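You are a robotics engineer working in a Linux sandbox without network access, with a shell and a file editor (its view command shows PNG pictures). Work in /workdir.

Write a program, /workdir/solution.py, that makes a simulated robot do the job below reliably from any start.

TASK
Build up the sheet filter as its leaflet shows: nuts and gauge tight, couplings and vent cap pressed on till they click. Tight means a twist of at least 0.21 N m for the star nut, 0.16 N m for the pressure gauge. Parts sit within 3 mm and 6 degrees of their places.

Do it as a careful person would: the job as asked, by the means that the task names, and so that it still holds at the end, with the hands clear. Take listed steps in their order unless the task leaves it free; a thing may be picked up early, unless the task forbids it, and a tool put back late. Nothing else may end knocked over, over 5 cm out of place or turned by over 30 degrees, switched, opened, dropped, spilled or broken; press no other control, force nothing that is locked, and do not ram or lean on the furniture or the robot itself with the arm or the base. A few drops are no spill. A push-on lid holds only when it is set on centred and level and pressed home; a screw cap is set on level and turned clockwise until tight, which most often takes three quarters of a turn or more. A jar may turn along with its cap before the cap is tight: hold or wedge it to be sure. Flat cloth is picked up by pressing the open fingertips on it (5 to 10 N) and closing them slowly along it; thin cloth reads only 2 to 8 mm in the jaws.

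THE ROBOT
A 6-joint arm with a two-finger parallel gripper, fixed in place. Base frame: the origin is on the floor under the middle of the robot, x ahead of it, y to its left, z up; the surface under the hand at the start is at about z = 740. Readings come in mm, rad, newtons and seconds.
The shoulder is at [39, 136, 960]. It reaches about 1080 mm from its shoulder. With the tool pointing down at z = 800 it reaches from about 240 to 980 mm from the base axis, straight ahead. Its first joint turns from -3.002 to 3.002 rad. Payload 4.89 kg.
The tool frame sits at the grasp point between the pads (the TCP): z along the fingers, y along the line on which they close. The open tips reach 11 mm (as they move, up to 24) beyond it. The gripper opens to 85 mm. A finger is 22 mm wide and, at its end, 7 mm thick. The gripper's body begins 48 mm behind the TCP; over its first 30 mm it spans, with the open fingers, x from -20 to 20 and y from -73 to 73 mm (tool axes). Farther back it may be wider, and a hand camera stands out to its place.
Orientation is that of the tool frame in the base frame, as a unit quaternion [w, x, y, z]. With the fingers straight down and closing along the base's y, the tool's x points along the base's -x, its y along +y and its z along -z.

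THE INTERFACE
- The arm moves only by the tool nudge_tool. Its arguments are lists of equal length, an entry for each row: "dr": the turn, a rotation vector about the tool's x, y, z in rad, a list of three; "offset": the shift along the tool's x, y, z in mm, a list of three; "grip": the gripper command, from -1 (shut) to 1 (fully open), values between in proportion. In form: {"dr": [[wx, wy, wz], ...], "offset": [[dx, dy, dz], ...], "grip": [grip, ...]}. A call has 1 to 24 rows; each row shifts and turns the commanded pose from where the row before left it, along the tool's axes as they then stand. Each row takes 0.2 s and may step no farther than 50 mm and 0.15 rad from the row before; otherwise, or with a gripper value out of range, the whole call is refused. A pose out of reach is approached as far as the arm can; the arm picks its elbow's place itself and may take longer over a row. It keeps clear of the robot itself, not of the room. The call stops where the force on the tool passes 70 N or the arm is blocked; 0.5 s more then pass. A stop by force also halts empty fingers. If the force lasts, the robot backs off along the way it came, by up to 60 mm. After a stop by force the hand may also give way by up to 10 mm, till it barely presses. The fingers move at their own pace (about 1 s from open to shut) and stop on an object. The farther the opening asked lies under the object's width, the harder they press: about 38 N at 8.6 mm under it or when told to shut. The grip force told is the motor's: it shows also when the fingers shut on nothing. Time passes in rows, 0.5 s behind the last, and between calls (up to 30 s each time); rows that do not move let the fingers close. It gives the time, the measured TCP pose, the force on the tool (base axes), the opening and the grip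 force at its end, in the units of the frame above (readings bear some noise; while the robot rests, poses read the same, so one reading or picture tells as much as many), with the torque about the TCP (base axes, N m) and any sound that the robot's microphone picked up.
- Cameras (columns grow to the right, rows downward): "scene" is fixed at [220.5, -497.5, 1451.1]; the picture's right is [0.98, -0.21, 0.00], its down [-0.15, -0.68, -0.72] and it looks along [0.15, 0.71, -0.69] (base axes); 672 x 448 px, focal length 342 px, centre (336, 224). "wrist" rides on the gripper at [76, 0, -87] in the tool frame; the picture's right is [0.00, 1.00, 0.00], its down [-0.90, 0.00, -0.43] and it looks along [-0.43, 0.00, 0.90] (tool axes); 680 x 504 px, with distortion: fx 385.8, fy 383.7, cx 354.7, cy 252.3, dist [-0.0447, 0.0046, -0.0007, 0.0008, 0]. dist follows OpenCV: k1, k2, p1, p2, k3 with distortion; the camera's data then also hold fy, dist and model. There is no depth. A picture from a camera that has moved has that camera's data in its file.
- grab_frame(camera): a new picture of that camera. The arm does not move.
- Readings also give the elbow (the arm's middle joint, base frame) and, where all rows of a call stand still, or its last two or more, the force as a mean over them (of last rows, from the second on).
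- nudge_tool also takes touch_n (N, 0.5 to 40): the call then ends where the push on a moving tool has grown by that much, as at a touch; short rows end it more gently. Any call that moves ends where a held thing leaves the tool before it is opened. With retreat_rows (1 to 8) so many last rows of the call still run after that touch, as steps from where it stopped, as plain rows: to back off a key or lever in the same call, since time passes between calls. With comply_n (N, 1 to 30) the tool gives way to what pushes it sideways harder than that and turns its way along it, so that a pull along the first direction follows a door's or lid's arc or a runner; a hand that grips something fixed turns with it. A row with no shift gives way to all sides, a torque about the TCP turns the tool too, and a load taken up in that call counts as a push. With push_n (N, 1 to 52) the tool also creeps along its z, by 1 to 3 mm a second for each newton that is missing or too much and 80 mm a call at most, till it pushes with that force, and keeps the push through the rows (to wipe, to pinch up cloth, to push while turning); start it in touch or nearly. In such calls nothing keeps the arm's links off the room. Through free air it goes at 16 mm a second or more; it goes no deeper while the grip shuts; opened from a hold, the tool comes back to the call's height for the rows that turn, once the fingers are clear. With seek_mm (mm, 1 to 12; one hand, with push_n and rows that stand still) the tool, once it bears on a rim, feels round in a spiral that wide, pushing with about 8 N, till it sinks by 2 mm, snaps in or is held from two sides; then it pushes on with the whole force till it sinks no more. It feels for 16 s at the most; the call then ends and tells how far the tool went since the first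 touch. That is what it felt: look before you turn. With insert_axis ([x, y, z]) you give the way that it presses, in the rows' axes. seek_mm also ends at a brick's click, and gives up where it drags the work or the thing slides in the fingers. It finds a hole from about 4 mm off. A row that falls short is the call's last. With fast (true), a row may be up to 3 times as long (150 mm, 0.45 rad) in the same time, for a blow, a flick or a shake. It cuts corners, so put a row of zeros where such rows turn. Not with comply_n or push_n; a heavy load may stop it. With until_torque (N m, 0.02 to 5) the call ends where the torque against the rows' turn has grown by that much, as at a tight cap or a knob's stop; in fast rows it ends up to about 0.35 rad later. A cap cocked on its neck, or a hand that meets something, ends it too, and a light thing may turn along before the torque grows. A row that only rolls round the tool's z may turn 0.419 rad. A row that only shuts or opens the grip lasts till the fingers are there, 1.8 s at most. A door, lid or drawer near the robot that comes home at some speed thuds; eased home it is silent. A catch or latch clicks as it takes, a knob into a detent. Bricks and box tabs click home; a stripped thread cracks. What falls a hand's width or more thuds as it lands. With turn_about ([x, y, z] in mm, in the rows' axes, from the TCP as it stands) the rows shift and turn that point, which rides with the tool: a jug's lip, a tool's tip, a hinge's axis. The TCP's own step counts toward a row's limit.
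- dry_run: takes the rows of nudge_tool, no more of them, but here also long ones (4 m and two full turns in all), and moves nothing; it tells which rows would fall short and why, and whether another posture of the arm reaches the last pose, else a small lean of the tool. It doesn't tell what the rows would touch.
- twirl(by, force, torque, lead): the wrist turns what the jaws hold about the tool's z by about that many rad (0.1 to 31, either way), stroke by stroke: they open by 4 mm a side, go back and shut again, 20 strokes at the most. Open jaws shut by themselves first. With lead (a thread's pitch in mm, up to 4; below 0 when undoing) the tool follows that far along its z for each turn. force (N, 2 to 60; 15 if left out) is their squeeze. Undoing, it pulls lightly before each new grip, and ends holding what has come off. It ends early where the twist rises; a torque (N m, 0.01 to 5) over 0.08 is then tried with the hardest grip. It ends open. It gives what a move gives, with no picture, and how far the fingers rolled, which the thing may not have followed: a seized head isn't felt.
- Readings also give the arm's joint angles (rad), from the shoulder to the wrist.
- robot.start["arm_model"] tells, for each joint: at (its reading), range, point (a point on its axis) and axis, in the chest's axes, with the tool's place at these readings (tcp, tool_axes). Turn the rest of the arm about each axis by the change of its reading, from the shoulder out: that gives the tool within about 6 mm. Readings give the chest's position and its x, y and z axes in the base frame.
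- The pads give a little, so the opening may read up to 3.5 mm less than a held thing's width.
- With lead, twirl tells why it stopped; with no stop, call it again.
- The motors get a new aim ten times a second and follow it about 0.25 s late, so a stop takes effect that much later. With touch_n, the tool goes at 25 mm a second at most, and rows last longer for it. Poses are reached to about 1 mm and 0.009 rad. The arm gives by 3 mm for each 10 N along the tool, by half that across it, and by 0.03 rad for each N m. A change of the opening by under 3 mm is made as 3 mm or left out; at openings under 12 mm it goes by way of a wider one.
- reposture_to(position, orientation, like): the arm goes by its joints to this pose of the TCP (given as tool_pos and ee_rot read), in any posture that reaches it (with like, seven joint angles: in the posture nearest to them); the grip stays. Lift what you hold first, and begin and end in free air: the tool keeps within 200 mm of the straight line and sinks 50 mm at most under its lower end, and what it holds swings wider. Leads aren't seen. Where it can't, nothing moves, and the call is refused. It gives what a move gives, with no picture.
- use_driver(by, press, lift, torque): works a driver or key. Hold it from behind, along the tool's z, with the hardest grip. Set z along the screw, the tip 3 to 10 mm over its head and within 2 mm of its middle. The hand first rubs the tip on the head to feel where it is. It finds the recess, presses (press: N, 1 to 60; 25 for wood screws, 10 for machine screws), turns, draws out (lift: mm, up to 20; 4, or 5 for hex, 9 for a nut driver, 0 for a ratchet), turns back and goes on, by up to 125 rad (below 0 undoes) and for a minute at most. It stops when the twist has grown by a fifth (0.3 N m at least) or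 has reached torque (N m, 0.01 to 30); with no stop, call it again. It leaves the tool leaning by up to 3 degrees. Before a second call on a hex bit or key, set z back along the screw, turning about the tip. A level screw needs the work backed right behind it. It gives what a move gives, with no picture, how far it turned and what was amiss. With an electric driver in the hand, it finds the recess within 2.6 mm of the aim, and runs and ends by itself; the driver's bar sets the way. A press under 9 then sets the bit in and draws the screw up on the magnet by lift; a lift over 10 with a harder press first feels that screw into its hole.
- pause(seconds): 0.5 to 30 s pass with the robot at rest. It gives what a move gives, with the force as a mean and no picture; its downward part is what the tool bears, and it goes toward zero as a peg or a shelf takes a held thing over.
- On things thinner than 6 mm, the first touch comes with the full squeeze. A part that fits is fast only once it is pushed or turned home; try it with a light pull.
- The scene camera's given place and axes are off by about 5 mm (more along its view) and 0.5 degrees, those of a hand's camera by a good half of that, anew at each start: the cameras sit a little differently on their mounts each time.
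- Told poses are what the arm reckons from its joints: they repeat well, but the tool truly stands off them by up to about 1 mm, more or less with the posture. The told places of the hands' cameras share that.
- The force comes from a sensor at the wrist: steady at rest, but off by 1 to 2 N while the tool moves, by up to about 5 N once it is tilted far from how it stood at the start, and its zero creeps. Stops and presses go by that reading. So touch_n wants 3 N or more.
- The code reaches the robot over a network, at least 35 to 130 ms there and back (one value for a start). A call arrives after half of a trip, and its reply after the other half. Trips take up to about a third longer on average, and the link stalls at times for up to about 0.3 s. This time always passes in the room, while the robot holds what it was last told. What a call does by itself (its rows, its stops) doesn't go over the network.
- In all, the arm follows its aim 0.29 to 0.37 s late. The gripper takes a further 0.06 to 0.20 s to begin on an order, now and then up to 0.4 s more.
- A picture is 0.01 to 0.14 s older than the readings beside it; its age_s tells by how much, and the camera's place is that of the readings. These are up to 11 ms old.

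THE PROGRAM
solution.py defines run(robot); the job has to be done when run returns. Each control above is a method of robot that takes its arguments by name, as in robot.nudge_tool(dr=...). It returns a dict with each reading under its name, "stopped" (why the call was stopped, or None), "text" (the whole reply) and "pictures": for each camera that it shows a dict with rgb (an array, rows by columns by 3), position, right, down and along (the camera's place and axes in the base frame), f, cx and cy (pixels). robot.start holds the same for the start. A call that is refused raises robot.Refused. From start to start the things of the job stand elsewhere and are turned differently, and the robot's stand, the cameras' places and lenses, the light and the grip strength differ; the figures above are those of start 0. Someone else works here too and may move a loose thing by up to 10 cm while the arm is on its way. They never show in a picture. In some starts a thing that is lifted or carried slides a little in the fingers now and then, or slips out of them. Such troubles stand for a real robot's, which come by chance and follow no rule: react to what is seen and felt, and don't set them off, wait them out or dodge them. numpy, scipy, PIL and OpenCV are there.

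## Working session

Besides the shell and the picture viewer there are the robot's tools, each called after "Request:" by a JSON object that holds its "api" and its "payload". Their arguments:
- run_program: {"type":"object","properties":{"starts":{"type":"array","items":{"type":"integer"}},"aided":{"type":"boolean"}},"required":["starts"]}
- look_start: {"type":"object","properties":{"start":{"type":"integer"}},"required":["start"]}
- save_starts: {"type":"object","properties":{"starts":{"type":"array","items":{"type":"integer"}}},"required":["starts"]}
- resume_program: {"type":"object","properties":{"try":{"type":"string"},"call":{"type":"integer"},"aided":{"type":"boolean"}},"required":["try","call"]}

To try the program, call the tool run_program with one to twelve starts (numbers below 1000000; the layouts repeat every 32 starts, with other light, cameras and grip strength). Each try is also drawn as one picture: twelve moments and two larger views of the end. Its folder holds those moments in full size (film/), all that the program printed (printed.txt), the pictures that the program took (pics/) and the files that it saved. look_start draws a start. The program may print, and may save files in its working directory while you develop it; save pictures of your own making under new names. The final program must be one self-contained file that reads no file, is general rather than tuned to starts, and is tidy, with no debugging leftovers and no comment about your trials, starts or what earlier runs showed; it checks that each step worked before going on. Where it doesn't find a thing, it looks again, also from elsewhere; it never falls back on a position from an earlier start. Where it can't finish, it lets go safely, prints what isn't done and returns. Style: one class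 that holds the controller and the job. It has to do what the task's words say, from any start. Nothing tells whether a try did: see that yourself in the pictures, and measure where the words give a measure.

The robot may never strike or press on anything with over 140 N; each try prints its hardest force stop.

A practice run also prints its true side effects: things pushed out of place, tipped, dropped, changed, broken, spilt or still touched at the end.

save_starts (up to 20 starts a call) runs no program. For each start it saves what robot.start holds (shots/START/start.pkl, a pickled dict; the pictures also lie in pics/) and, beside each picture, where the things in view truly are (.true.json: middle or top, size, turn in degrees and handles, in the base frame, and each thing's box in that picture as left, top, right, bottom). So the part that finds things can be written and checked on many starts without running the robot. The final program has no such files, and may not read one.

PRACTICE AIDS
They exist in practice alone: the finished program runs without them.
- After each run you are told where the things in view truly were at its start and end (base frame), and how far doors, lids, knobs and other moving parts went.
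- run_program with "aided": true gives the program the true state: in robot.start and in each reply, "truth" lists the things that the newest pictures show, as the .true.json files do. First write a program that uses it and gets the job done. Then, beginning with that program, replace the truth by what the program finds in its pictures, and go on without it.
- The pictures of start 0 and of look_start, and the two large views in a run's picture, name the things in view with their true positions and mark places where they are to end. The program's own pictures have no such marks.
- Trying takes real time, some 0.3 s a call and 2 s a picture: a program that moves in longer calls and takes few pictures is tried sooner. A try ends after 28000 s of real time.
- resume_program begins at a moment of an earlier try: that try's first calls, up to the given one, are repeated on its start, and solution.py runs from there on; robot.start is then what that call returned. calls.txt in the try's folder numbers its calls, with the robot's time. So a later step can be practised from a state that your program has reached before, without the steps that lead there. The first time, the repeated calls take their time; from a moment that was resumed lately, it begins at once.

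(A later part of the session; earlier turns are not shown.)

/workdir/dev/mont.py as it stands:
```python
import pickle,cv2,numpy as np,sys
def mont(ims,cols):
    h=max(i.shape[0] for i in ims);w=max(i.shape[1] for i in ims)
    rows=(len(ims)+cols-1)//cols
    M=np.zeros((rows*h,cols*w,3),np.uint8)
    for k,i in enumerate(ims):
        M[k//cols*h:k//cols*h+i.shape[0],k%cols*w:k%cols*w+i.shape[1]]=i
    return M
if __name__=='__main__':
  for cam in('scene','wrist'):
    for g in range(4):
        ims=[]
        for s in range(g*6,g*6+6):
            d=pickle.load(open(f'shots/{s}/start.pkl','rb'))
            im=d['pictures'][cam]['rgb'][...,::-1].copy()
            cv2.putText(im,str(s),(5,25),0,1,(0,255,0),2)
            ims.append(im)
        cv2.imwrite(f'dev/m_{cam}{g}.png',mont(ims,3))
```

View /workdir/dev/a.png

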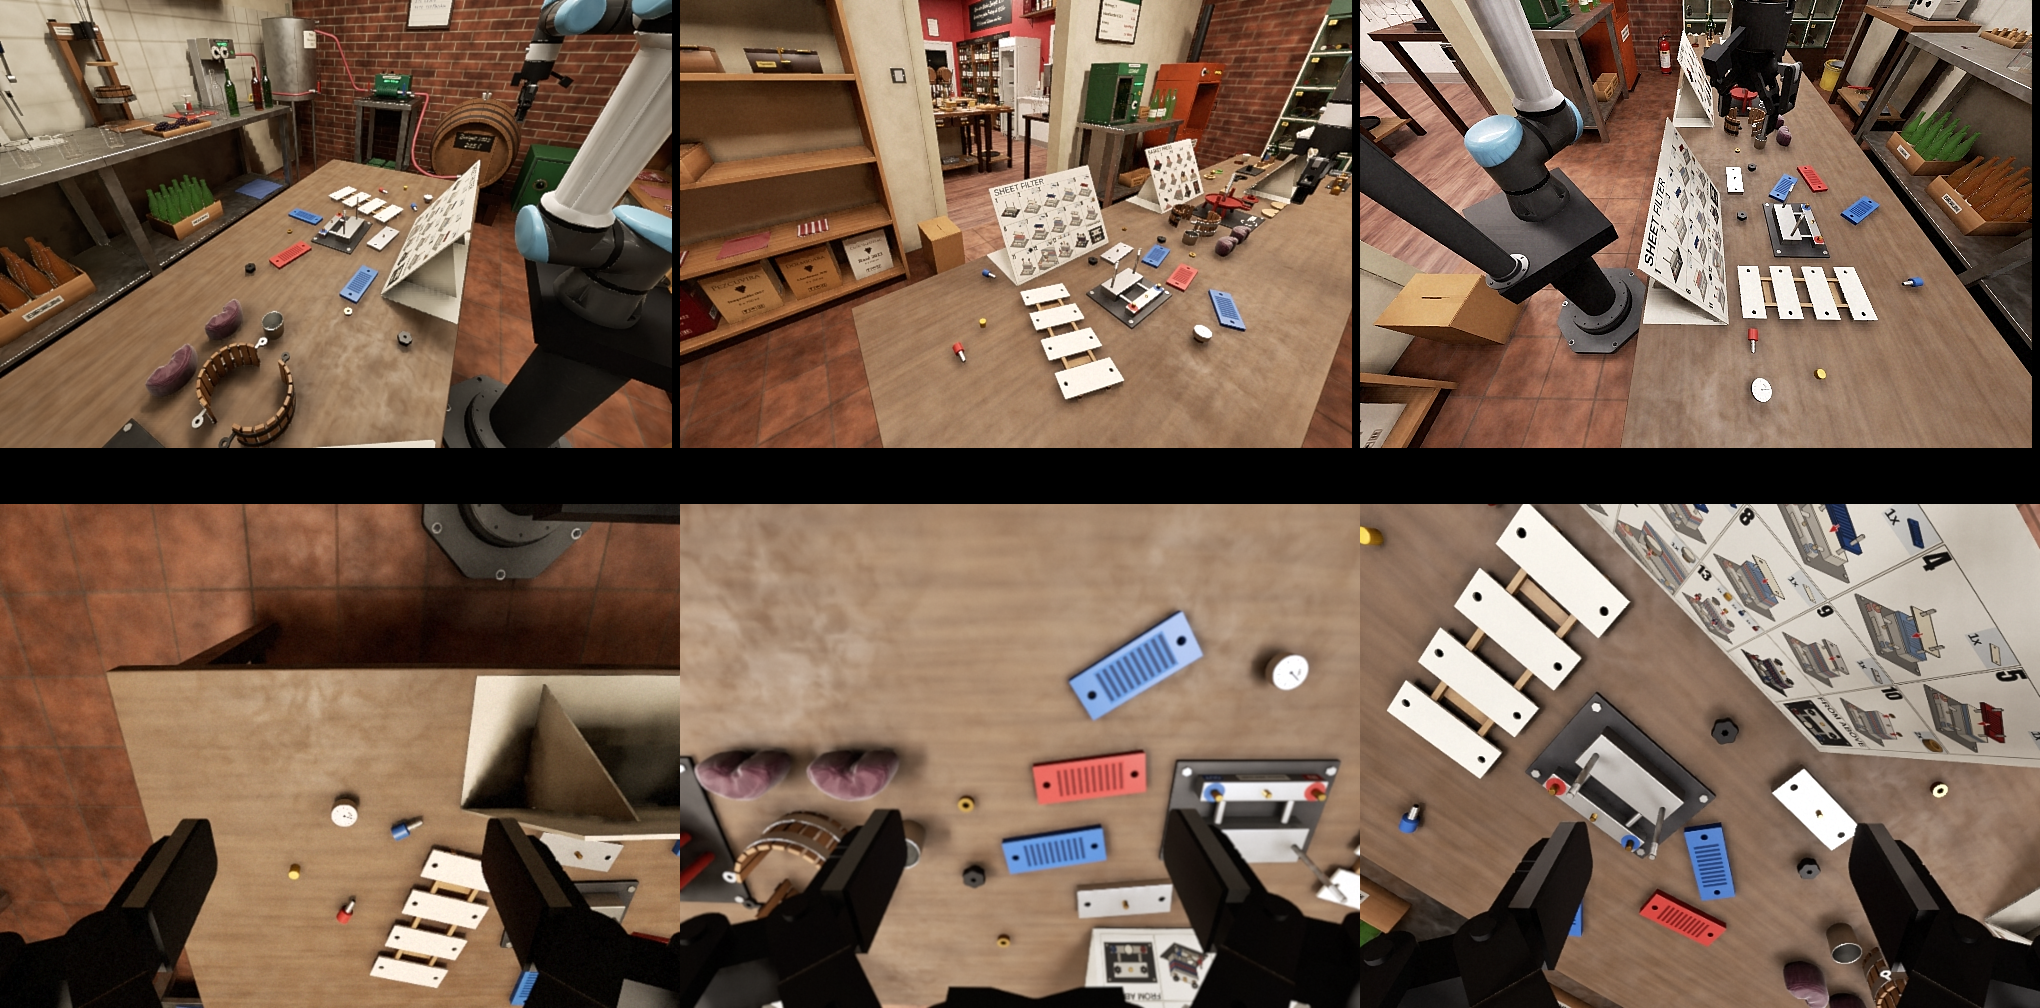

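```bash
cd /workdir; cat > dev/lib0.py <<'E'
import numpy as np, cv2, pickle
from scipy.spatial.transform import Rotation as Rot
def q2R(q): return Rot.from_quat([q[1],q[2],q[3],q[0]]).as_matrix()
def R2q(R):
    q=Rot.from_matrix(R).as_quat(); return [float(q[3]),float(q[0]),float(q[1]),float(q[2])]
def down(yaw):
    "tool x points along base direction yaw"
    x=np.array([np.cos(yaw),np.sin(yaw),0]);z=np.array([0,0,-1.]);return np.stack([x,np.cross(z,x),z],1)
class A:
    def __init__(s,robot):
        s.r=robot;s.last=robot.start;s.grip=1.;s.n=0
    def pose(s): return np.array(s.last['tool_pos'],float),q2R(s.last['ee_rot'])
    def show(s,tag=''):
        l=s.last
        print(tag,'t',l['clock'],'p',l['tool_pos'],'q',l['ee_rot'],'F',l['contact_force'],'T',l['wrist_torque'],'w',l['gripper_width'],l['gripper_force'],'stop',l['stopped'])
    def rows(s,p,R,step=45,rstep=.13):
        p0,R0=s.pose()
        rv=Rot.from_matrix(R0.T@R).as_rotvec();d=np.array(p)-p0
        n=max(1,int(np.ceil(np.linalg.norm(d)/step)),int(np.ceil(np.linalg.norm(rv)/rstep)))
        dr=[];off=[];Rc=R0
        for i in range(n):
            off.append((Rc.T@d/n).tolist());dr.append((rv/n).tolist());Rc=Rc@Rot.from_rotvec(rv/n).as_matrix()
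        return dr,off
    def go(s,p,R=None,grip=None,step=45,**kw):
        if R is None:R=s.pose()[1]
        if grip is not None:s.grip=grip
        dr,off=s.rows(p,R,step)
        for i in range(0,len(dr),24):
            s.last=s.r.nudge_tool(dr=dr[i:i+24],offset=off[i:i+24],grip=[s.grip]*len(dr[i:i+24]),**kw)
        return s.last
    def snap(s,name,cam='wrist'):
        r=s.r.grab_frame(camera=cam)
        pic=r['pictures'][cam]
        pickle.dump(dict(pic=pic,last={k:v for k,v in s.last.items() if k!='pictures'},rep={k:v for k,v in r.items() if k!='pictures'}),open(name+'.pkl','wb'))
        return r
    def lookpose(s,cam,target,up=(0,0,1)):
        al=np.array(target,float)-cam;al/=np.linalg.norm(al)
        dn=-np.array(up,float);dn-=al*(al@dn);dn/=np.linalg.norm(dn)
        ri=np.cross(dn,al)
        Cb=np.stack([ri,dn,al],1)
        Ct=np.array([[0,1,0],[-.9026,0,-.4305],[-.4305,0,.9026]]).T
        R=Cb@Ct.T
        return np.array(cam)-R@np.array([76,0,-87.]),R
E
cat > dev/e1.py <<'E'
def run(robot):
    a=A(robot)
    print(robot.start.get('truth'))
    print([m for m in dir(robot) if not m.startswith('_')])
    a.go([600,380,1080],down(np.radians(180+40)));print(a.last['text']);print(a.last.keys())
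    r=a.snap('v0');print(r['text'],r.keys());print(r.get('truth'))
    a.go([680,450,1100],down(np.radians(180+40)));a.show()
    r=a.snap('v1');print(r.get('truth'))
    a.go([680,450,1100]);a.show()
    a.go([680,450,1100]);a.show()
    r=a.snap('s1','scene');print(r.get('truth'))
E
cat dev/lib0.py dev/e1.py > solution.py
```

```text
(no output)
```

Request:
{"api": "run_program", "payload": {"starts": [0], "aided": true}}

```text
start 0: the program ran to its end; ended at 5 s after 7 calls; force stops 0; side effects: none; picture: runs/004_start0/film.png
truly, at the start (base frame, mm): filter sheet middle [357.0, 477.0, 754.0], turned -56.0 degrees; filter plate middle [562.0, 96.0, 746.0], turned 84.0 degrees; filter sheet middle [425.0, 523.0, 754.0], turned -56.0 degrees; filter plate middle [472.0, 257.0, 746.0], turned -50.0 degrees; filter sheet middle [493.0, 570.0, 754.0], turned -56.0 degrees; filter plate middle [785.0, 223.0, 746.0], turned -13.0 degrees; filter sheet middle [560.0, 616.0, 754.0], turned -56.0 degrees; pressure cover middle [789.0, 383.0, 752.0], turned 136.0 degrees; thrust collar middle [934.0, 322.0, 744.0], turned -93.0 degrees; thrust collar middle [677.0, 37.0, 744.0], turned 88.0 degrees; star nut middle [752.0, 79.0, 750.0], turned 137.0 degrees; star nut middle [972.0, 220.0, 750.0], turned -116.0 degrees; pressure gauge middle [158.0, 402.0, 755.0], turned -73.0 degrees; hose coupling middle [371.0, 353.0, 750.0], turned -63.0 degrees; hose coupling middle [293.0, 389.0, 750.0], turned -71.0 degrees
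truly, at the end (base frame, mm): filter sheet middle [357.0, 477.0, 754.0], turned -56.0 degrees; filter plate middle [562.0, 96.0, 746.0], turned 84.0 degrees; filter sheet middle [425.0, 523.0, 754.0], turned -56.0 degrees; filter plate middle [472.0, 257.0, 746.0], turned -50.0 degrees; filter sheet middle [493.0, 570.0, 754.0], turned -56.0 degrees; filter plate middle [785.0, 223.0, 746.0], turned -13.0 degrees; filter sheet middle [560.0, 616.0, 754.0], turned -56.0 degrees; pressure cover middle [789.0, 383.0, 752.0], turned 136.0 degrees; thrust collar middle [934.0, 322.0, 744.0], turned -93.0 degrees; thrust collar middle [677.0, 37.0, 744.0], turned 88.0 degrees; star nut middle [752.0, 79.0, 750.0], turned 137.0 degrees; star nut middle [972.0, 220.0, 750.0], turned -116.0 degrees; pressure gauge middle [158.0, 402.0, 755.0], turned -73.0 degrees; hose coupling middle [371.0, 353.0, 750.0], turned -63.0 degrees; hose coupling middle [293.0, 389.0, 750.0], turned -71.0 degrees; vent cap middle [725.0, 480.0, 749.0], turned -147.0 degrees
, 450.1, 1100.1] q [0.004, -0.342, 0.94, 0.0] F [0.2, 0.3, -0.1] T [-0.04, 0.03, -0.01] w 85.2 0.0 stop None
 t 5.2 p [679.8, 450.1, 1100.1] q [0.004, -0.342, 0.94, 0.0] F [0.3, 0.2, 0.0] T [-0.03, 0.05, 0.0] w 85.2 0.1 stop None
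[{'name': 'filter sheet', 'centre': [357.0, 477.0, 754.0], 'size': [130.0, 52.0, 4.0], 'yaw': -56.0, 'tilt': 0, 'foot_top_z': [752.0, 756.0]}, {'name': 'filter plate', 'centre': [562.0, 96.0, 746.0], 'size': [130.0, 52.0, 12.0], 'yaw': 84.0, 'tilt': 0, 'foot_top_z': [740.0, 752.0]}, {'name': 'filter sheet', 'centre': [425.0, 523.0, 754.0], 'size': [130.0, 52.0, 4.0], 'yaw': -56.0, 'tilt': 0, 'foot_top_z': [752.0, 756.0]}, {'name': 'filter plate', 'centre': [472.0, 257.0, 746.0], 'size': [130.0, 52.0, 12.0], 'yaw': -50.0, 'tilt': 0, 'foot_top_z': [740.0, 752.0]}, {'name': 'filter sheet', 'centre': [493.0, 570.0, 754.0], 'size': [130.0, 52.0, 4.0], 'yaw': -56.0, 'tilt': 0, 'foot_top_z': [752.0, 756.0]}, {'name': 'filter plate', 'centre': [785.0, 223.0, 746.0], 'size': [130.0, 52.0, 12.0], 'yaw': -13.0, 'tilt': 0, 'foot_top_z': [740.0, 752.0]}, {'name': 'filter sheet', 'centre': [560.0, 616.0, 754.0], 'size': [130.0, 52.0, 4.0], 'yaw': -56.0, 'tilt': 0, 'foot_top_z': [752.0, 756.0]}, {'name': 'pressure cover', 'centre': [789.0, 383.0, 752.0], 'size': [130.0, 52.0, 25.0], 'yaw': 136.0, 'tilt': 0, 'foot_top_z': [740.0, 765.0]}, {'name': 'thrust collar', 'centre': [934.0, 322.0, 744.0], 'size': [19.0, 19.0, 9.0], 'yaw': -93.0, 'tilt': 0, 'foot_top_z': [740.0, 749.0]}, {'name': 'thrust collar', 'centre': [677.0, 37.0, 744.0], 'size': [19.0, 19.0, 9.0], 'yaw': 88.0, 'tilt': 0, 'foot_top_z': [740.0, 749.0]}, {'name': 'star nut', 'centre': [752.0, 79.0, 750.0], 'size': [32.0, 28.0, 20.0], 'yaw': 137.0, 'tilt': 0, 'foot_top_z': [740.0, 760.0]}, {'name': 'star nut', 'centre': [972.0, 220.0, 750.0], 'size': [32.0, 28.0, 20.0], 'yaw': -116.0, 'tilt': 0, 'foot_top_z': [740.0, 760.0]}, {'name': 'pressure gauge', 'centre': [158.0, 402.0, 755.0], 'size': [36.0, 36.0, 30.0], 'yaw': -73.0,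 'tilt': 0, 'foot_top_z': [740.0, 770.0]}, {'name': 'hose coupling', 'centre': [371.0, 353.0, 750.0], 'size': [21.0, 21.0, 44.0], 'yaw': -63.0, 'tilt': 90, 'foot_top_z': [740.0, 761.0]}, {'name': 'hose coupling', 'centre': [293.0, 389.0, 750.0], 'size': [21.0, 21.0, 44.0], 'yaw': -71.0, 'tilt': 90, 'foot_top_z': [740.0, 761.0]}, {'name': 'vent cap', 'centre': [725.0, 480.0, 749.0], 'size': [16.0, 16.0, 18.0], 'yaw': -147.0, 'tilt': 0, 'foot_top_z': [740.0, 758.0]}]
```

```bash
cd /workdir; ls -R runs/004_start0 | head -50; cut -c1-900 runs/004_start0/printed.txt; cat runs/004_start0/calls.txt | cut -c1-400
```

```text
runs/004_start0:
calls.txt
film
film.png
pics
printed.txt
s1.pkl
solution.py
v0.pkl
v1.pkl

runs/004_start0/film:
00_0s.png
01_0s.png
02_5s.png
03_5s.png
04_5s.png
05_5s.png
06_5s.png
07_5s.png
08_5s.png
09_5s.png
10_5s.png
11_5s.png

runs/004_start0/pics:
000_scene.json
000_scene.png
000_wrist.json
000_wrist.png
002_wrist.json
002_wrist.png
004_wrist.json
004_wrist.png
008_scene.json
008_scene.png
[{'name': 'filter sheet', 'centre': [357.0, 477.0, 754.0], 'size': [130.0, 52.0, 4.0], 'yaw': -56.0, 'tilt': 0, 'foot_top_z': [752.0, 756.0]}, {'name': 'filter plate', 'centre': [562.0, 96.0, 746.0], 'size': [130.0, 52.0, 12.0], 'yaw': 84.0, 'tilt': 0, 'foot_top_z': [740.0, 752.0]}, {'name': 'filter sheet', 'centre': [425.0, 523.0, 754.0], 'size': [130.0, 52.0, 4.0], 'yaw': -56.0, 'tilt': 0, 'foot_top_z': [752.0, 756.0]}, {'name': 'filter plate', 'centre': [472.0, 257.0, 746.0], 'size': [130.0, 52.0, 12.0], 'yaw': -50.0, 'tilt': 0, 'foot_top_z': [740.0, 752.0]}, {'name': 'filter sheet', 'centre': [493.0, 570.0, 754.0], 'size': [130.0, 52.0, 4.0], 'yaw': -56.0, 'tilt': 0, 'foot_top_z': [752.0, 756.0]}, {'name': 'filter plate', 'centre': [785.0, 223.0, 746.0], 'size':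 [130.0, 52.0, 12.0], 'yaw': -13.0, 'tilt': 0, 'foot_top_z': [740.0, 752.0]}, {'name': 'filter sheet', 'centre': [560.0, 616
['Refused', 'start']
clock: 1.9
tool_pos: [599.8, 380.1, 1079.6]
ee_rot: [-0.004, -0.344, 0.939, -0.001]
contact_force: [0.2, 0.2, 0.1]
wrist_torque: [-0.03, 0.01, 0.0]
gripper_width: 85.2
gripper_force: 0.0
joint angles: [0.41, 0.38, 0.0, 1.272, 1.644, 1.574, -0.291]
elbow: [202.1, 69.0, 1355.0]
joints allow a turn about the tool's z of: [3.316, -2.618]
chest position: [-0.3, 0.1, 960.1]
chest axes: [[1.0, 0.0, 0.0], [0.0, 1.0, 0.0], [0.0, 0.0, 1.0]]
dict_keys(['stopped', 'text', 'clock', 'tool_pos', 'ee_rot', 'contact_force', 'wrist_torque', 'gripper_width', 'gripper_force', 'joint angles', 'elbow', "joints allow a turn about the tool's z of", 'chest position', 'chest axes', 'truth', 'pictures'])
taken dict_keys(['stopped', 'text', 'taken', 'truth', 'pictures'])
[{'name': 'filter sheet', 'centre': [357.0, 477.0, 754.0], 'size': [130.0, 52.0, 4.0], 'yaw': -56.0, 'tilt': 0, 'foot_top_z': [752.0, 756.0]}, {'name': 'filter plate', 'centre': [562.0, 96.0, 746.0], 'size': [130.0, 52.0, 12.0], 'yaw': 84.0, 'tilt': 0, 'foot_top_z': [740.0, 752.0]}, {'name': 'filter sheet', 'centre': [425.0, 523.0, 754.0], 'size': [130.0, 52.0, 4.0], 'yaw': -56.0, 'tilt': 0, 'foot_top_z': [752.0, 756.0]}, {'name': 'filter plate', 'centre': [472.0, 257.0, 746.0], 'size': [130.0, 52.0, 12.0], 'yaw': -50.0, 'tilt': 0, 'foot_top_z': [740.0, 752.0]}, {'name': 'filter sheet', 'centre': [493.0, 570.0, 754.0], 'size': [130.0, 52.0, 4.0], 'yaw': -56.0, 'tilt': 0, 'foot_top_z': [752.0, 756.0]}, {'name': 'filter plate', 'centre': [785.0, 223.0, 746.0], 'size': [130.0, 52.0, 12.0], 'yaw': -13.0, 'tilt': 0, 'foot_top_z': [740.0, 752.0]}, {'name': 'filter sheet', 'centre': [560.0, 616
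 t 3.3 p [679.7, 449.4, 1101.1] q [0.003, -0.342, 0.94, 0.0] F [0.1, 0.2, -0.2] T [-0.03, 0.0, 0.01] w 85.2 0.1 stop None
[{'name': 'filter sheet', 'centre': [357.0, 477.0, 754.0], 'size': [130.0, 52.0, 4.0], 'yaw': -56.0, 'tilt': 0, 'foot_top_z': [752.0, 756.0]}, {'name': 'filter plate', 'centre': [562.0, 96.0, 746.0], 'size': [130.0, 52.0, 12.0], 'yaw': 84.0, 'tilt': 0, 'foot_top_z': [740.0, 752.0]}, {'name': 'filter sheet', 'centre': [425.0, 523.0, 754.0], 'size': [130.0, 52.0, 4.0], 'yaw': -56.0, 'tilt': 0, 'foot_top_z': [752.0, 756.0]}, {'name': 'filter plate', 'centre': [472.0, 257.0, 746.0], 'size': [130.0, 52.0, 12.0], 'yaw': -50.0, 'tilt': 0, 'foot_top_z': [740.0, 752.0]}, {'name': 'filter sheet', 'centre': [493.0, 570.0, 754.0], 'size': [130.0, 52.0, 4.0], 'yaw': -56.0, 'tilt': 0, 'foot_top_z': [752.0, 756.0]}, {'name': 'filter plate', 'centre': [785.0, 223.0, 746.0], 'size': [130.0, 52.0, 12.0], 'yaw': -13.0, 'tilt': 0, 'foot_top_z': [740.0, 752.0]}, {'name': 'filter sheet', 'centre': [560.0, 616
 t 4.3 p [679.9, 450.1, 1100.1] q [0.004, -0.342, 0.94, 0.0] F [0.2, 0.3, -0.1] T [-0.04, 0.03, -0.01] w 85.2 0.0 stop None
 t 5.2 p [679.8, 450.1, 1100.1] q [0.004, -0.342, 0.94, 0.0] F [0.3, 0.2, 0.0] T [-0.03, 0.05, 0.0] w 85.2 0.1 stop None
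[{'name': 'filter sheet', 'centre': [357.0, 477.0, 754.0], 'size': [130.0, 52.0, 4.0], 'yaw': -56.0, 'tilt': 0, 'foot_top_z': [752.0, 756.0]}, {'name': 'filter plate', 'centre': [562.0, 96.0, 746.0], 'size': [130.0, 52.0, 12.0], 'yaw': 84.0, 'tilt': 0, 'foot_top_z': [740.0, 752.0]}, {'name': 'filter sheet', 'centre': [425.0, 523.0, 754.0], 'size': [130.0, 52.0, 4.0], 'yaw': -56.0, 'tilt': 0, 'foot_top_z': [752.0, 756.0]}, {'name': 'filter plate', 'centre': [472.0, 257.0, 746.0], 'size': [130.0, 52.0, 12.0], 'yaw': -50.0, 'tilt': 0, 'foot_top_z': [740.0, 752.0]}, {'name': 'filter sheet', 'centre': [493.0, 570.0, 754.0], 'size': [130.0, 52.0, 4.0], 'yaw': -56.0, 'tilt': 0, 'foot_top_z': [752.0, 756.0]}, {'name': 'filter plate', 'centre': [785.0, 223.0, 746.0], 'size': [130.0, 52.0, 12.0], 'yaw': -13.0, 'tilt': 0, 'foot_top_z': [740.0, 752.0]}, {'name': 'filter sheet', 'centre': [560.0, 616
1 1.9 s nudge_tool
2 2.0 s grab_frame
3 3.3 s nudge_tool
4 3.4 s grab_frame
5 4.3 s nudge_tool
6 5.2 s nudge_tool
7 5.2 s grab_frame
```

View /workdir/runs/004_start0/film.png

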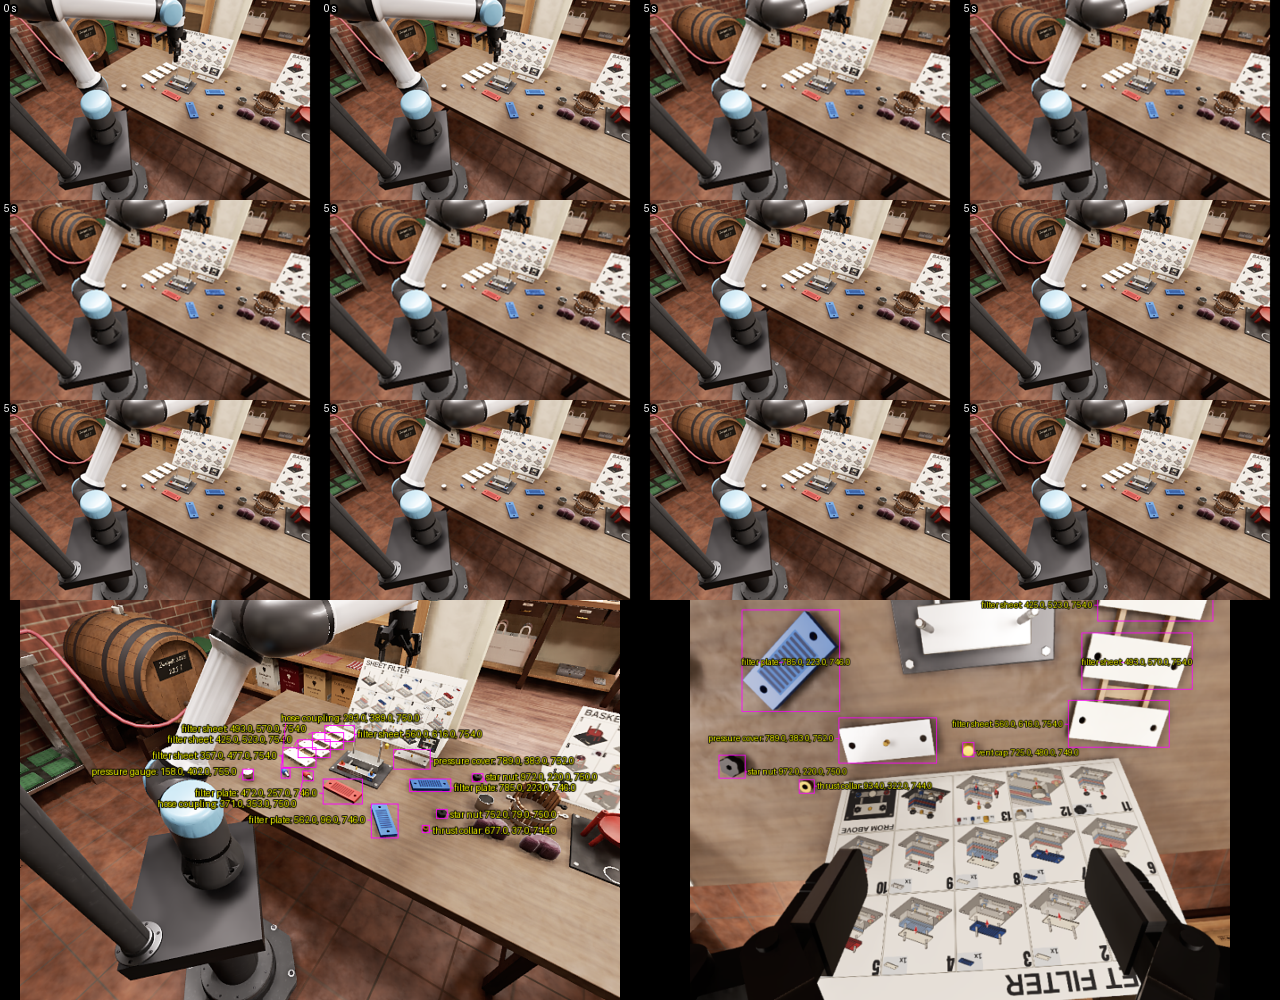

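```bash
cd /workdir; cat >> dev/lib0.py <<'E'
def Kof(p): return np.array([[p['f'],0,p['cx']],[0,p.get('fy',p['f']),p['cy']],[0,0,1.]])
def Cof(p): return np.stack([p['right'],p['down'],p['along']],1)
def rays(p,uv):
    uv=np.array(uv,float).reshape(-1,1,2)
    n=cv2.undistortPoints(uv,Kof(p),np.array(p.get('dist',np.zeros(5)),float)).reshape(-1,2)
    return np.c_[n,np.ones(len(n))]@Cof(p).T
def onz(p,uv,z):
    d=rays(p,uv);return p['position']+d*((z-p['position'][2])/d[:,2])[:,None]
def proj(p,X):
    X=np.array(X,float);sh=X.shape[:-1]
    c=(X.reshape(-1,3)-p['position'])@Cof(p)
    x=c[:,0]/c[:,2];y=c[:,1]/c[:,2];k1,k2,p1,p2,k3=p.get('dist',np.zeros(5));r2=x*x+y*y
    g=1+k1*r2+k2*r2*r2
    xd=x*g+2*p1*x*y+p2*(r2+2*x*x);yd=y*g+p1*(r2+2*y*y)+2*p2*x*y
    return np.stack([xd*p['f']+p['cx'],yd*p.get('fy',p['f'])+p['cy']],-1).reshape(sh+(2,))
E
cd dev; python3 -c "
from lib0 import *
p=pickle.load(open('../runs/004_start0/v1.pkl','rb'))['pic']
k=680/540
uv=np.array([[838-690,786-600],[1118-690,758-600]])*k
print(onz(p,uv,742))
uv=np.array([[900-690,1000-600],[1100-690,990-600]])*k
print(onz(p,uv,1000))
"
```

```text
[[903.80779882 358.27444876 742.        ]
 [588.197405   662.69474921 742.        ]]
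[[ 913.89215773  548.43239764 1000.        ]
 [ 771.44991125  693.51285671 1000.        ]]
```

```bash
cd /workdir; cat > dev/e1.py <<'E'
def run(robot):
    a=A(robot)
    b0=np.array([904,358,742.]);b1=np.array([588,663,742.]);n=np.array([.695,.719,0]);Z=np.array([0,0,1.])
    a.go([560,330,1080],down(np.radians(180+46)))
    k=0
    for v,el,us in((.78,42,(.15,.38,.62,.85)),(.5,45,(.85,.62,.38,.15)),(.2,55,(.12,.3,.5,.7,.88))):
        for u in us:
            t=b0+(b1-b0)*u+v*(n*140+Z*263)
            e=np.radians(el)
            cam=t+165*(-n*np.cos(e)+Z*np.sin(e))
            p,R=a.lookpose(cam,t,(0,0,-1))
            a.go(p,R);a.go(p,R);a.show(k)
            a.snap(f'v{k}');k+=1
    a.go([600,380,1080],down(np.radians(180+46)))
E
cat dev/lib0.py dev/e1.py > solution.py
```

```text
(no output)
```

Request:
{"api": "run_program", "payload": {"starts": [0]}}

```text
start 0: the program ran to its end; ended at 38 s after 41 calls; force stops 0; side effects: none; picture: runs/005_start0/film.png
truly, at the start (base frame, mm): filter sheet middle [357.0, 477.0, 754.0], turned -56.0 degrees; filter plate middle [562.0, 96.0, 746.0], turned 84.0 degrees; filter sheet middle [425.0, 523.0, 754.0], turned -56.0 degrees; filter plate middle [472.0, 257.0, 746.0], turned -50.0 degrees; filter sheet middle [493.0, 570.0, 754.0], turned -56.0 degrees; filter plate middle [785.0, 223.0, 746.0], turned -13.0 degrees; filter sheet middle [560.0, 616.0, 754.0], turned -56.0 degrees; pressure cover middle [789.0, 383.0, 752.0], turned 136.0 degrees; thrust collar middle [934.0, 322.0, 744.0], turned -93.0 degrees; thrust collar middle [677.0, 37.0, 744.0], turned 88.0 degrees; star nut middle [752.0, 79.0, 750.0], turned 137.0 degrees; star nut middle [972.0, 220.0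, 750.0], turned -116.0 degrees; pressure gauge middle [158.0, 402.0, 755.0], turned -73.0 degrees; hose coupling middle [371.0, 353.0, 750.0], turned -63.0 degrees; hose coupling middle [293.0, 389.0, 750.0], turned -71.0 degrees
truly, at the end (base frame, mm): filter sheet middle [357.0, 477.0, 754.0], turned -56.0 degrees; filter plate middle [562.0, 96.0, 746.0], turned 84.0 degrees; filter sheet middle [425.0, 523.0, 754.0], turned -56.0 degrees; filter plate middle [472.0, 257.0, 746.0], turned -50.0 degrees; filter sheet middle [493.0, 570.0, 754.0], turned -56.0 degrees; filter plate middle [785.0, 223.0, 746.0], turned -13.0 degrees; filter sheet middle [560.0, 616.0, 754.0], turned -56.0 degrees; pressure cover middle [789.0, 383.0, 752.0], turned 136.0 degrees; thrust collar middle [934.0, 322.0, 744.0], turned -93.0 degrees; thrust collar middle [677.0, 37.0, 744.0], turned 88.0 degrees; star nut middle [752.0, 79.0, 750.0], turned 137.0 degrees; star nut middle [972.0, 220.0, 750.0], turned -116.0 degrees; pressure gauge middle [158.0, 402.0, 755.0], turned -73.0 degrees; hose coupling middle [371.0, 353.0, 750.0], turned -63.0 degrees; hose coupling middle [293.0, 389.0, 750.0], turned -71.0 degrees; vent cap middle [725.0, 480.0, 749.0], turned -147.0 degrees
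0 t 6.1 p [915.8, 467.1, 1007.4] q [0.182, -0.383, 0.903, 0.075] F [0.4, 0.0, -0.7] T [0.01, 0.02, 0.03] w 85.2 0.1 stop None
1 t 8.4 p [846.6, 538.4, 1006.8] q [0.18, -0.383, 0.903, 0.076] F [0.6, 0.1, -0.3] T [-0.01, 0.07, 0.01] w 85.2 0.1 stop None
2 t 12.4 p [769.7, 612.8, 1006.5] q [0.181, -0.383, 0.903, 0.076] F [0.6, 0.0, -0.3] T [-0.01, 0.05, 0.02] w 85.2 0.1 stop None
3 t 14.7 p [698.1, 681.8, 1006.7] q [0.18, -0.383, 0.903, 0.077] F [0.4, 0.0, -0.9] T [0.01, 0.0, 0.02] w 85.2 0.1 stop None
4 t 16.8 p [672.3, 656.6, 933.1] q [0.157, -0.385, 0.907, 0.066] F [0.7, 0.2, -0.3] T [-0.03, 0.09, 0.03] w 85.2 0.2 stop None
5 t 19.1 p [746.1, 586.1, 934.1] q [0.155, -0.386, 0.908, 0.062] F [0.7, 0.4, -0.6] T [-0.06, 0.08, 0.02] w 85.2 0.3 stop None
6 t 21.5 p [821.8, 513.4, 933.0] q [0.157, -0.386, 0.907, 0.067] F [0.3, 0.4, -0.3] T [-0.06, 0.02, 0.0] w 85.2 0.0 stop None
7 t 23.8 p [893.8, 443.3, 933.9] q [0.157, -0.381, 0.909, 0.066] F [0.4, 0.2, -0.8] T [-0.04, 0.02, 0.01] w 85.2 0.0 stop None
8 t 25.9 p [882.2, 410.4, 856.9] q [0.075, -0.39, 0.917, 0.032] F [0.3, 0.4, -0.3] T [-0.06, 0.04, 0.01] w 85.2 0.1 stop None
9 t 27.9 p [825.2, 465.3, 856.6] q [0.077, -0.386, 0.918, 0.034] F [0.3, -0.1, -0.6] T [0.02, 0.03, 0.01] w 85.2 0.1 stop None
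10 t 31.8 p [760.6, 526.7, 856.7] q [0.074, -0.39, 0.917, 0.033] F [0.3, 0.0, 0.0] T [0.0, 0.03, 0.01] w 85.2 0.1 stop None
11 t 33.8 p [698.7, 587.9, 856.3] q [0.077, -0.386, 0.919, 0.035] F [0.6, 0.2, 0.0] T [-0.03, 0.06, 0.01] w 85.2 0.1 stop None
12 t 36.0 p [641.9, 642.9, 856.3] q [0.078, -0.39, 0.917, 0.033] F [0.5, -0.1, -0.1] T [0.03, 0.06, 0.02] w 85.2 0.1 stop None
```

```bash
cd /workdir/dev; cat > vw.py <<'E'
import sys,pickle,cv2,numpy as np
from mont import mont
# usage: vw.py out cols scale rot files...
out,cols,sc,rot=sys.argv[1],int(sys.argv[2]),float(sys.argv[3]),int(sys.argv[4])
ims=[]
for f in sys.argv[5:]:
    im=pickle.load(open(f,'rb'))['pic']['rgb'][...,::-1].copy() if f.endswith('pkl') else cv2.imread(f)
    if rot: im=im[::-1,::-1].copy()
    im=cv2.resize(im,None,fx=sc,fy=sc,interpolation=cv2.INTER_CUBIC if sc>=1 else cv2.INTER_AREA)
    cv2.putText(im,f.split('/')[-1][:-4],(5,20),0,.6,(0,255,0),2)
    ims.append(im)
cv2.imwrite(out,mont(ims,cols))
E
R=../runs/005_start0; python3 vw.py a.png 2 1.4 1 $R/v3.pkl $R/v2.pkl $R/v1.pkl $R/v0.pkl;python3 vw.py b.png 2 1.4 1 $R/v4.pkl $R/v5.pkl $R/v6.pkl $R/v7.pkl; python3 vw.py c.png 2 1.4 1 $R/v12.pkl $R/v11.pkl $R/v10.pkl $R/v8.pkl
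```

```text
(no output)
```

View /workdir/dev/a.png

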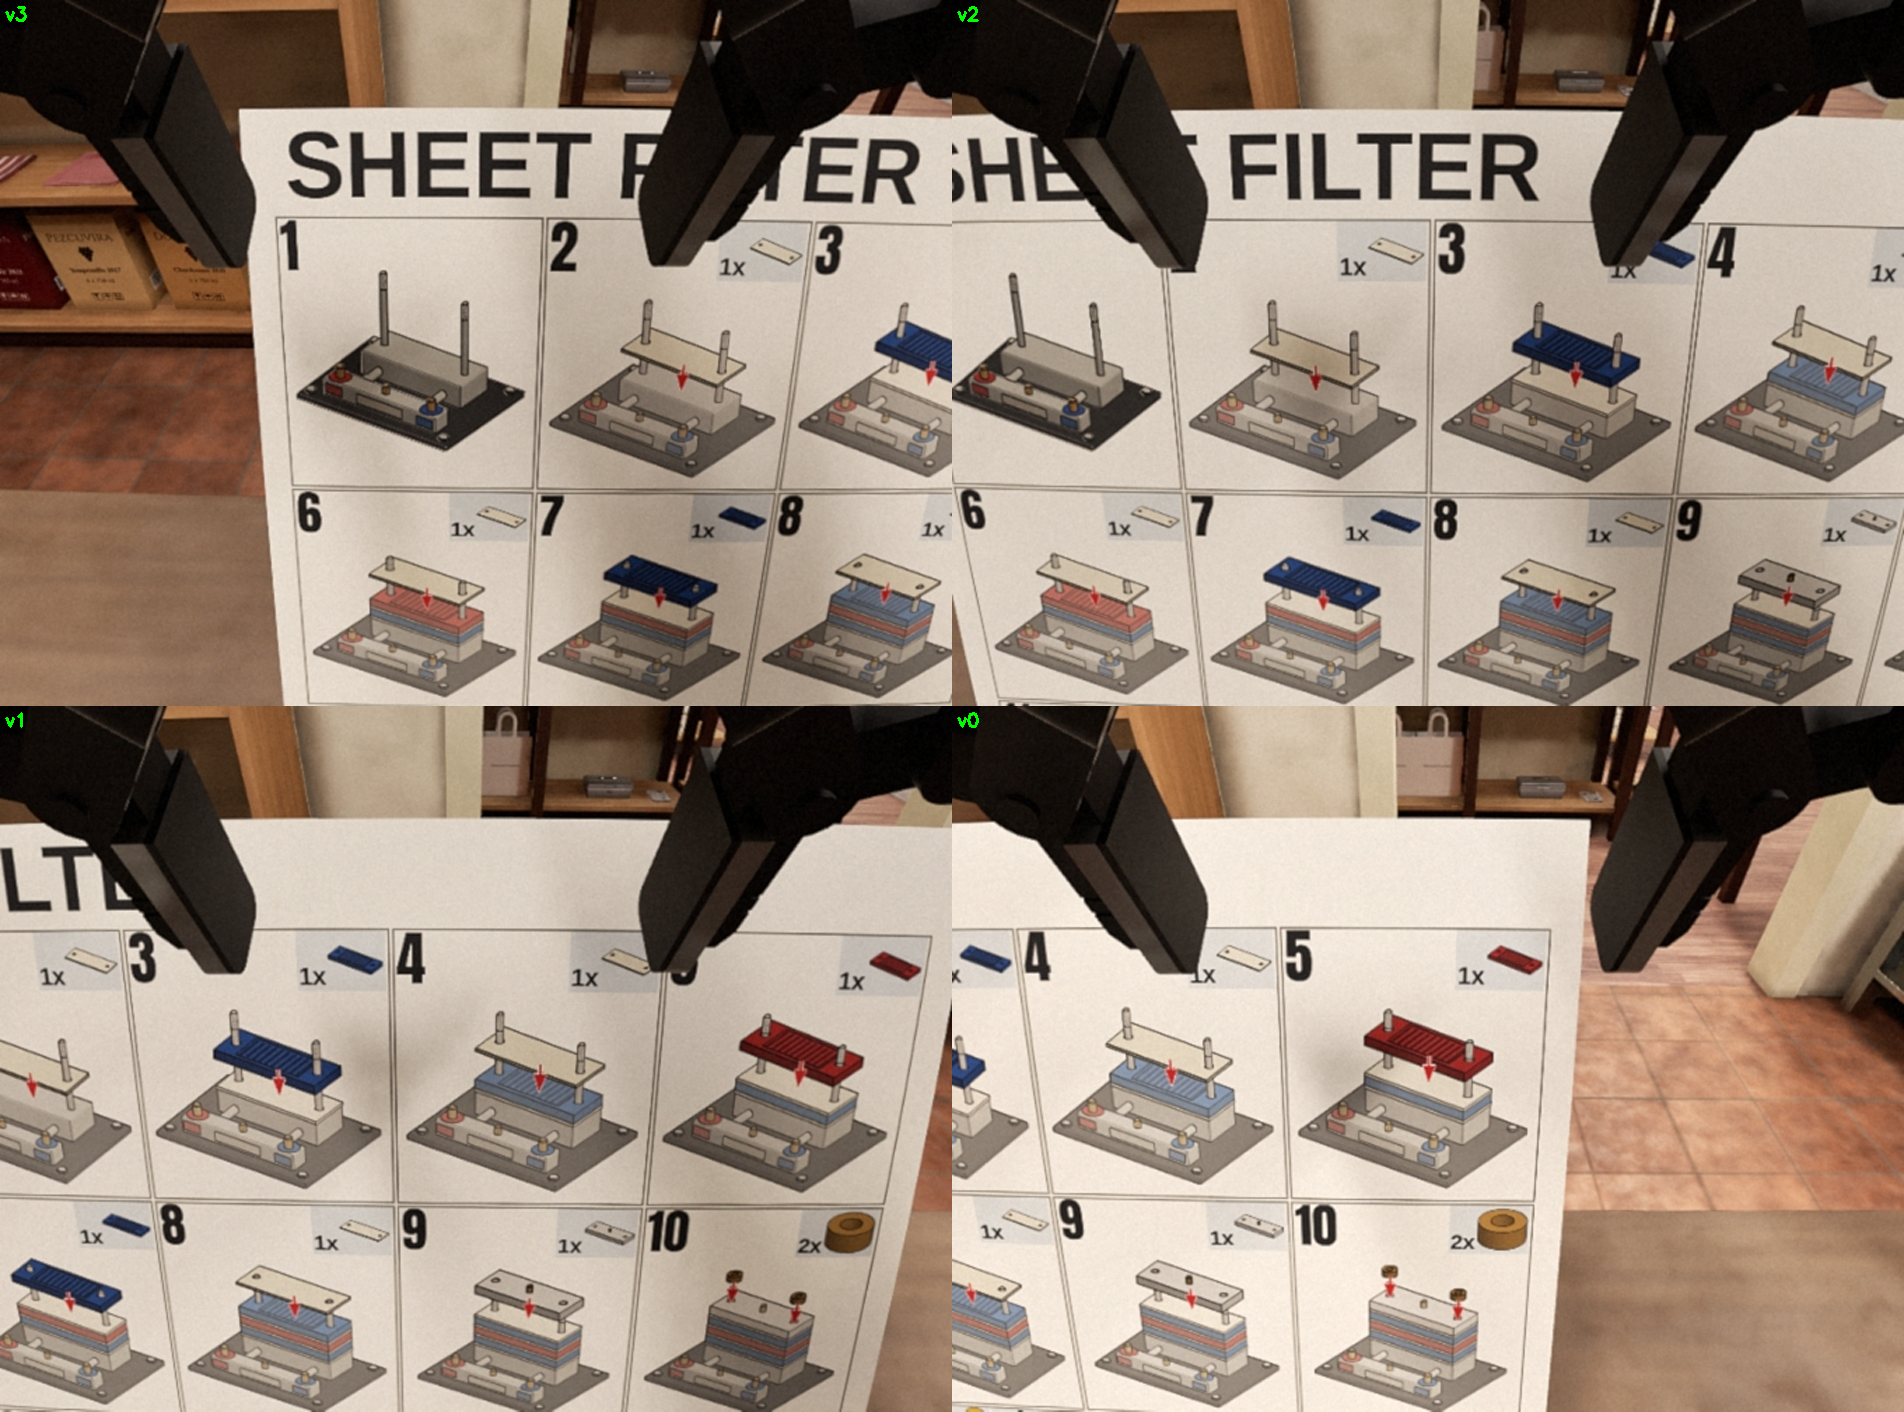

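View /workdir/dev/c.png

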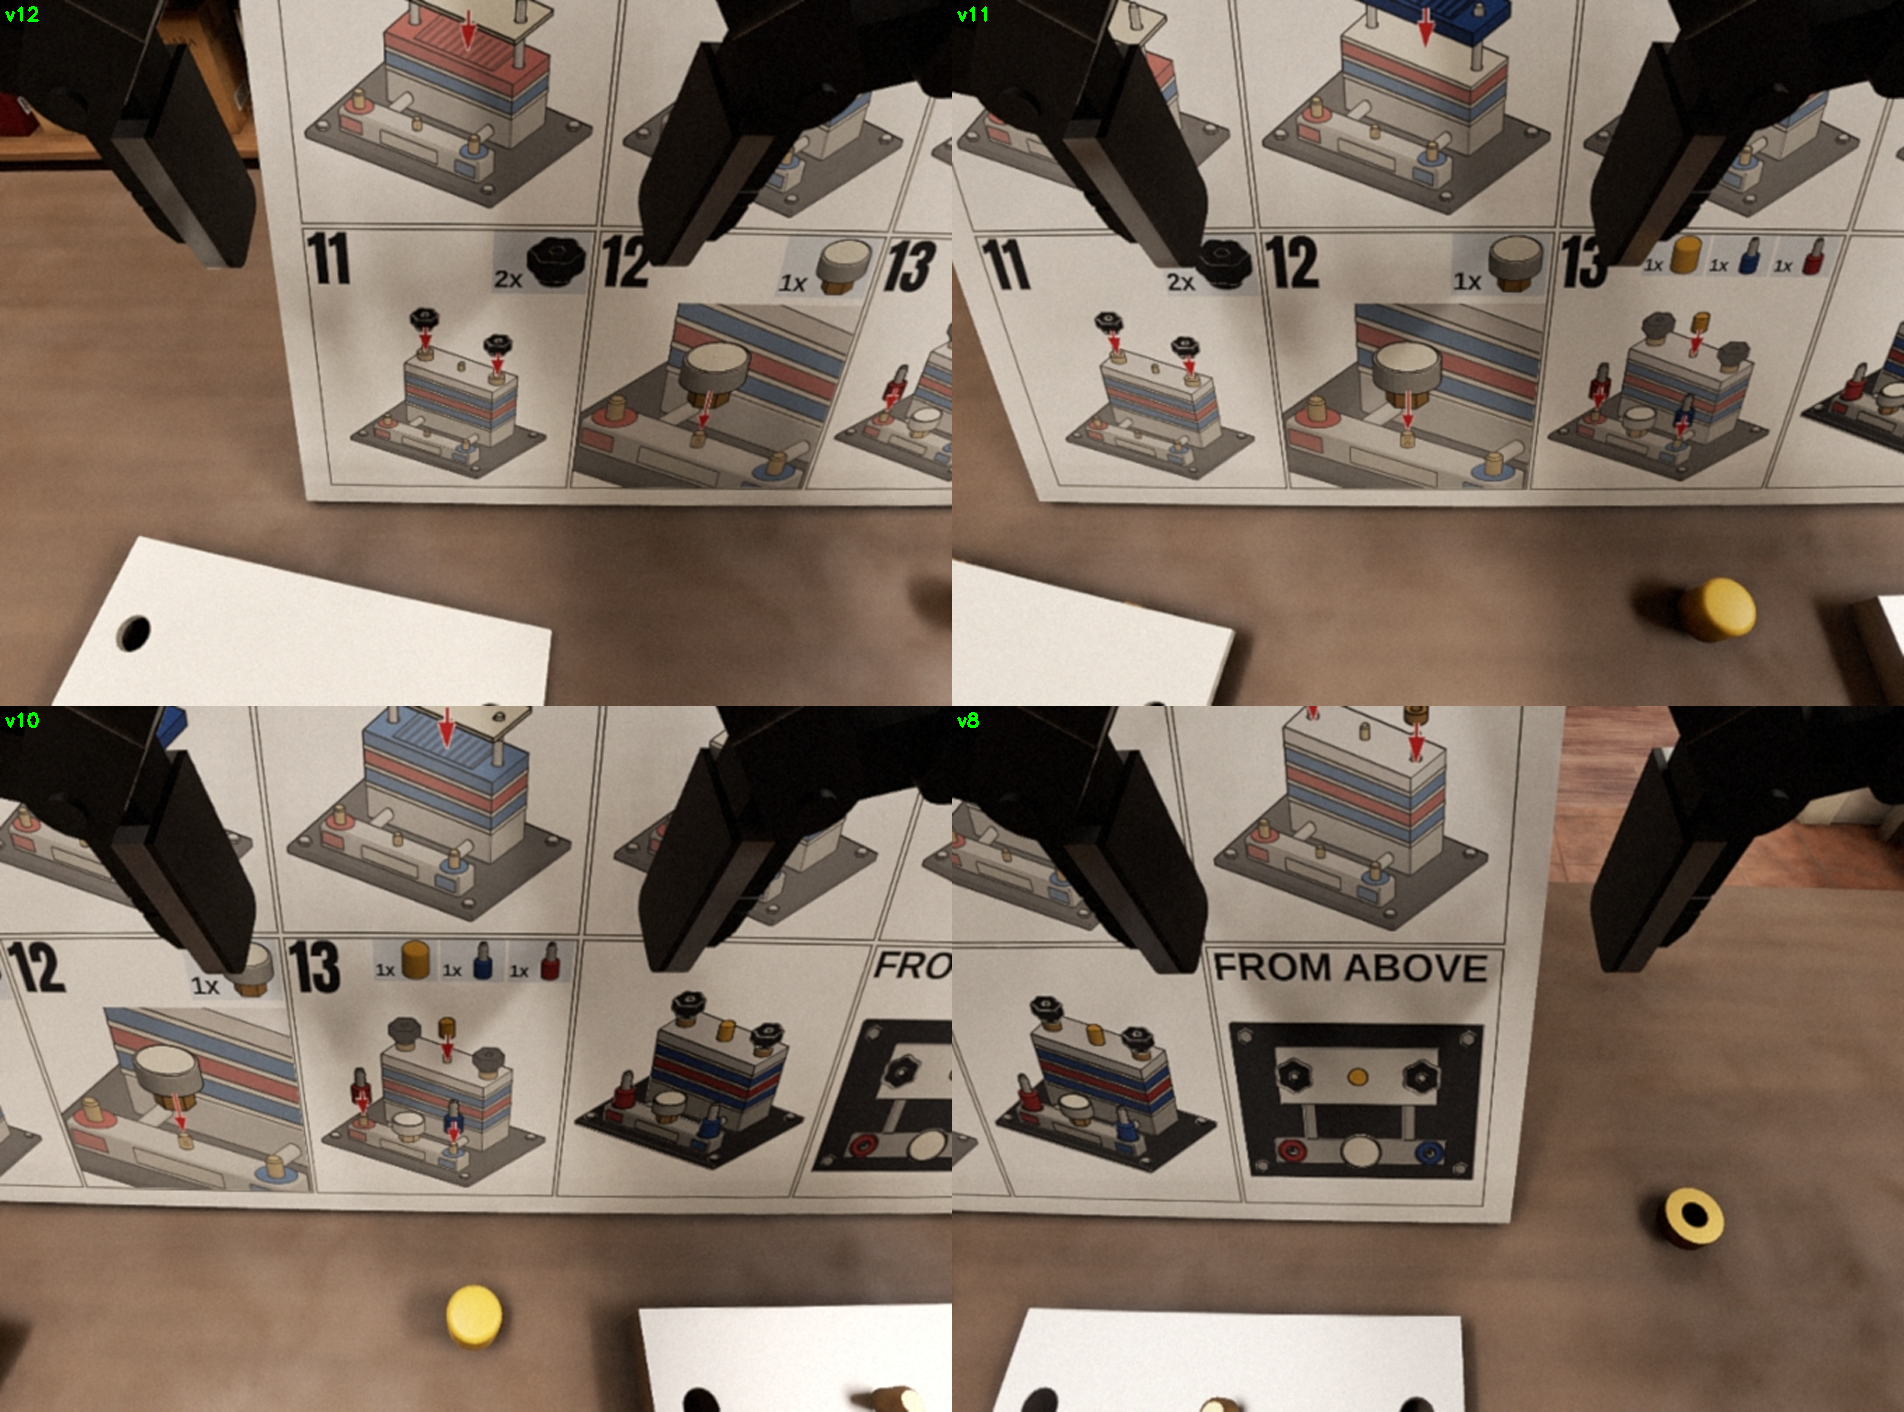

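```bash
cd /workdir; cat > dev/e1.py <<'E'
def run(robot):
    a=A(robot)
    Z=np.array([0,0,1.])
    k=0
    def view(t,az,el,d,name):
        e=np.radians(el);az=np.radians(az)
        cam=np.array(t,float)+d*(np.array([np.cos(az),np.sin(az),0])*np.cos(e)+Z*np.sin(e))
        p,R=a.lookpose(cam,t,np.array([np.cos(az),np.sin(az),0]))
        a.go(p,R);a.go(p,R);a.show(name)
        a.snap(name)
    t=[590,350,800]
    for az,el,d in((220,88,260),(220,65,250),(220,45,240),(170,50,240),(130,55,250),(90,65,270),(130,88,260),(270,50,240),(310,55,250),(310,88,260)):
        view(t,az,el,d,f'b{k}');k+=1
    a.go([500,300,1050],down(np.radians(220)))
    for nm,t in (('gauge',[158,402,755]),('cb',[293,389,750]),('cr',[371,353,750]),('red',[472,257,746]),('collar',[677,37,744]),('nut',[752,79,750]),('cover',[789,383,752])):
        az=np.degrees(np.arctan2(t[1],t[0]))+180
        if nm=='cover':az=150
        a.go([*a.pose()[0][:2],980]);a.go([t[0],t[1],980],down(np.radians(az)))
        view(t,az,85,170 if nm!='cover' else 200,nm+'0')
        if nm in('gauge','collar','nut'): view(t,az,35,170,nm+'1')
        elif nm in('cb',): view(t,az,45,170,nm+'1')
        view(t,az,65,170 if nm!='cover' else 200,nm+'2')
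    a.go([*a.pose()[0][:2],980])
E
cat dev/lib0.py dev/e1.py > solution.py
```

```text
(no output)
```

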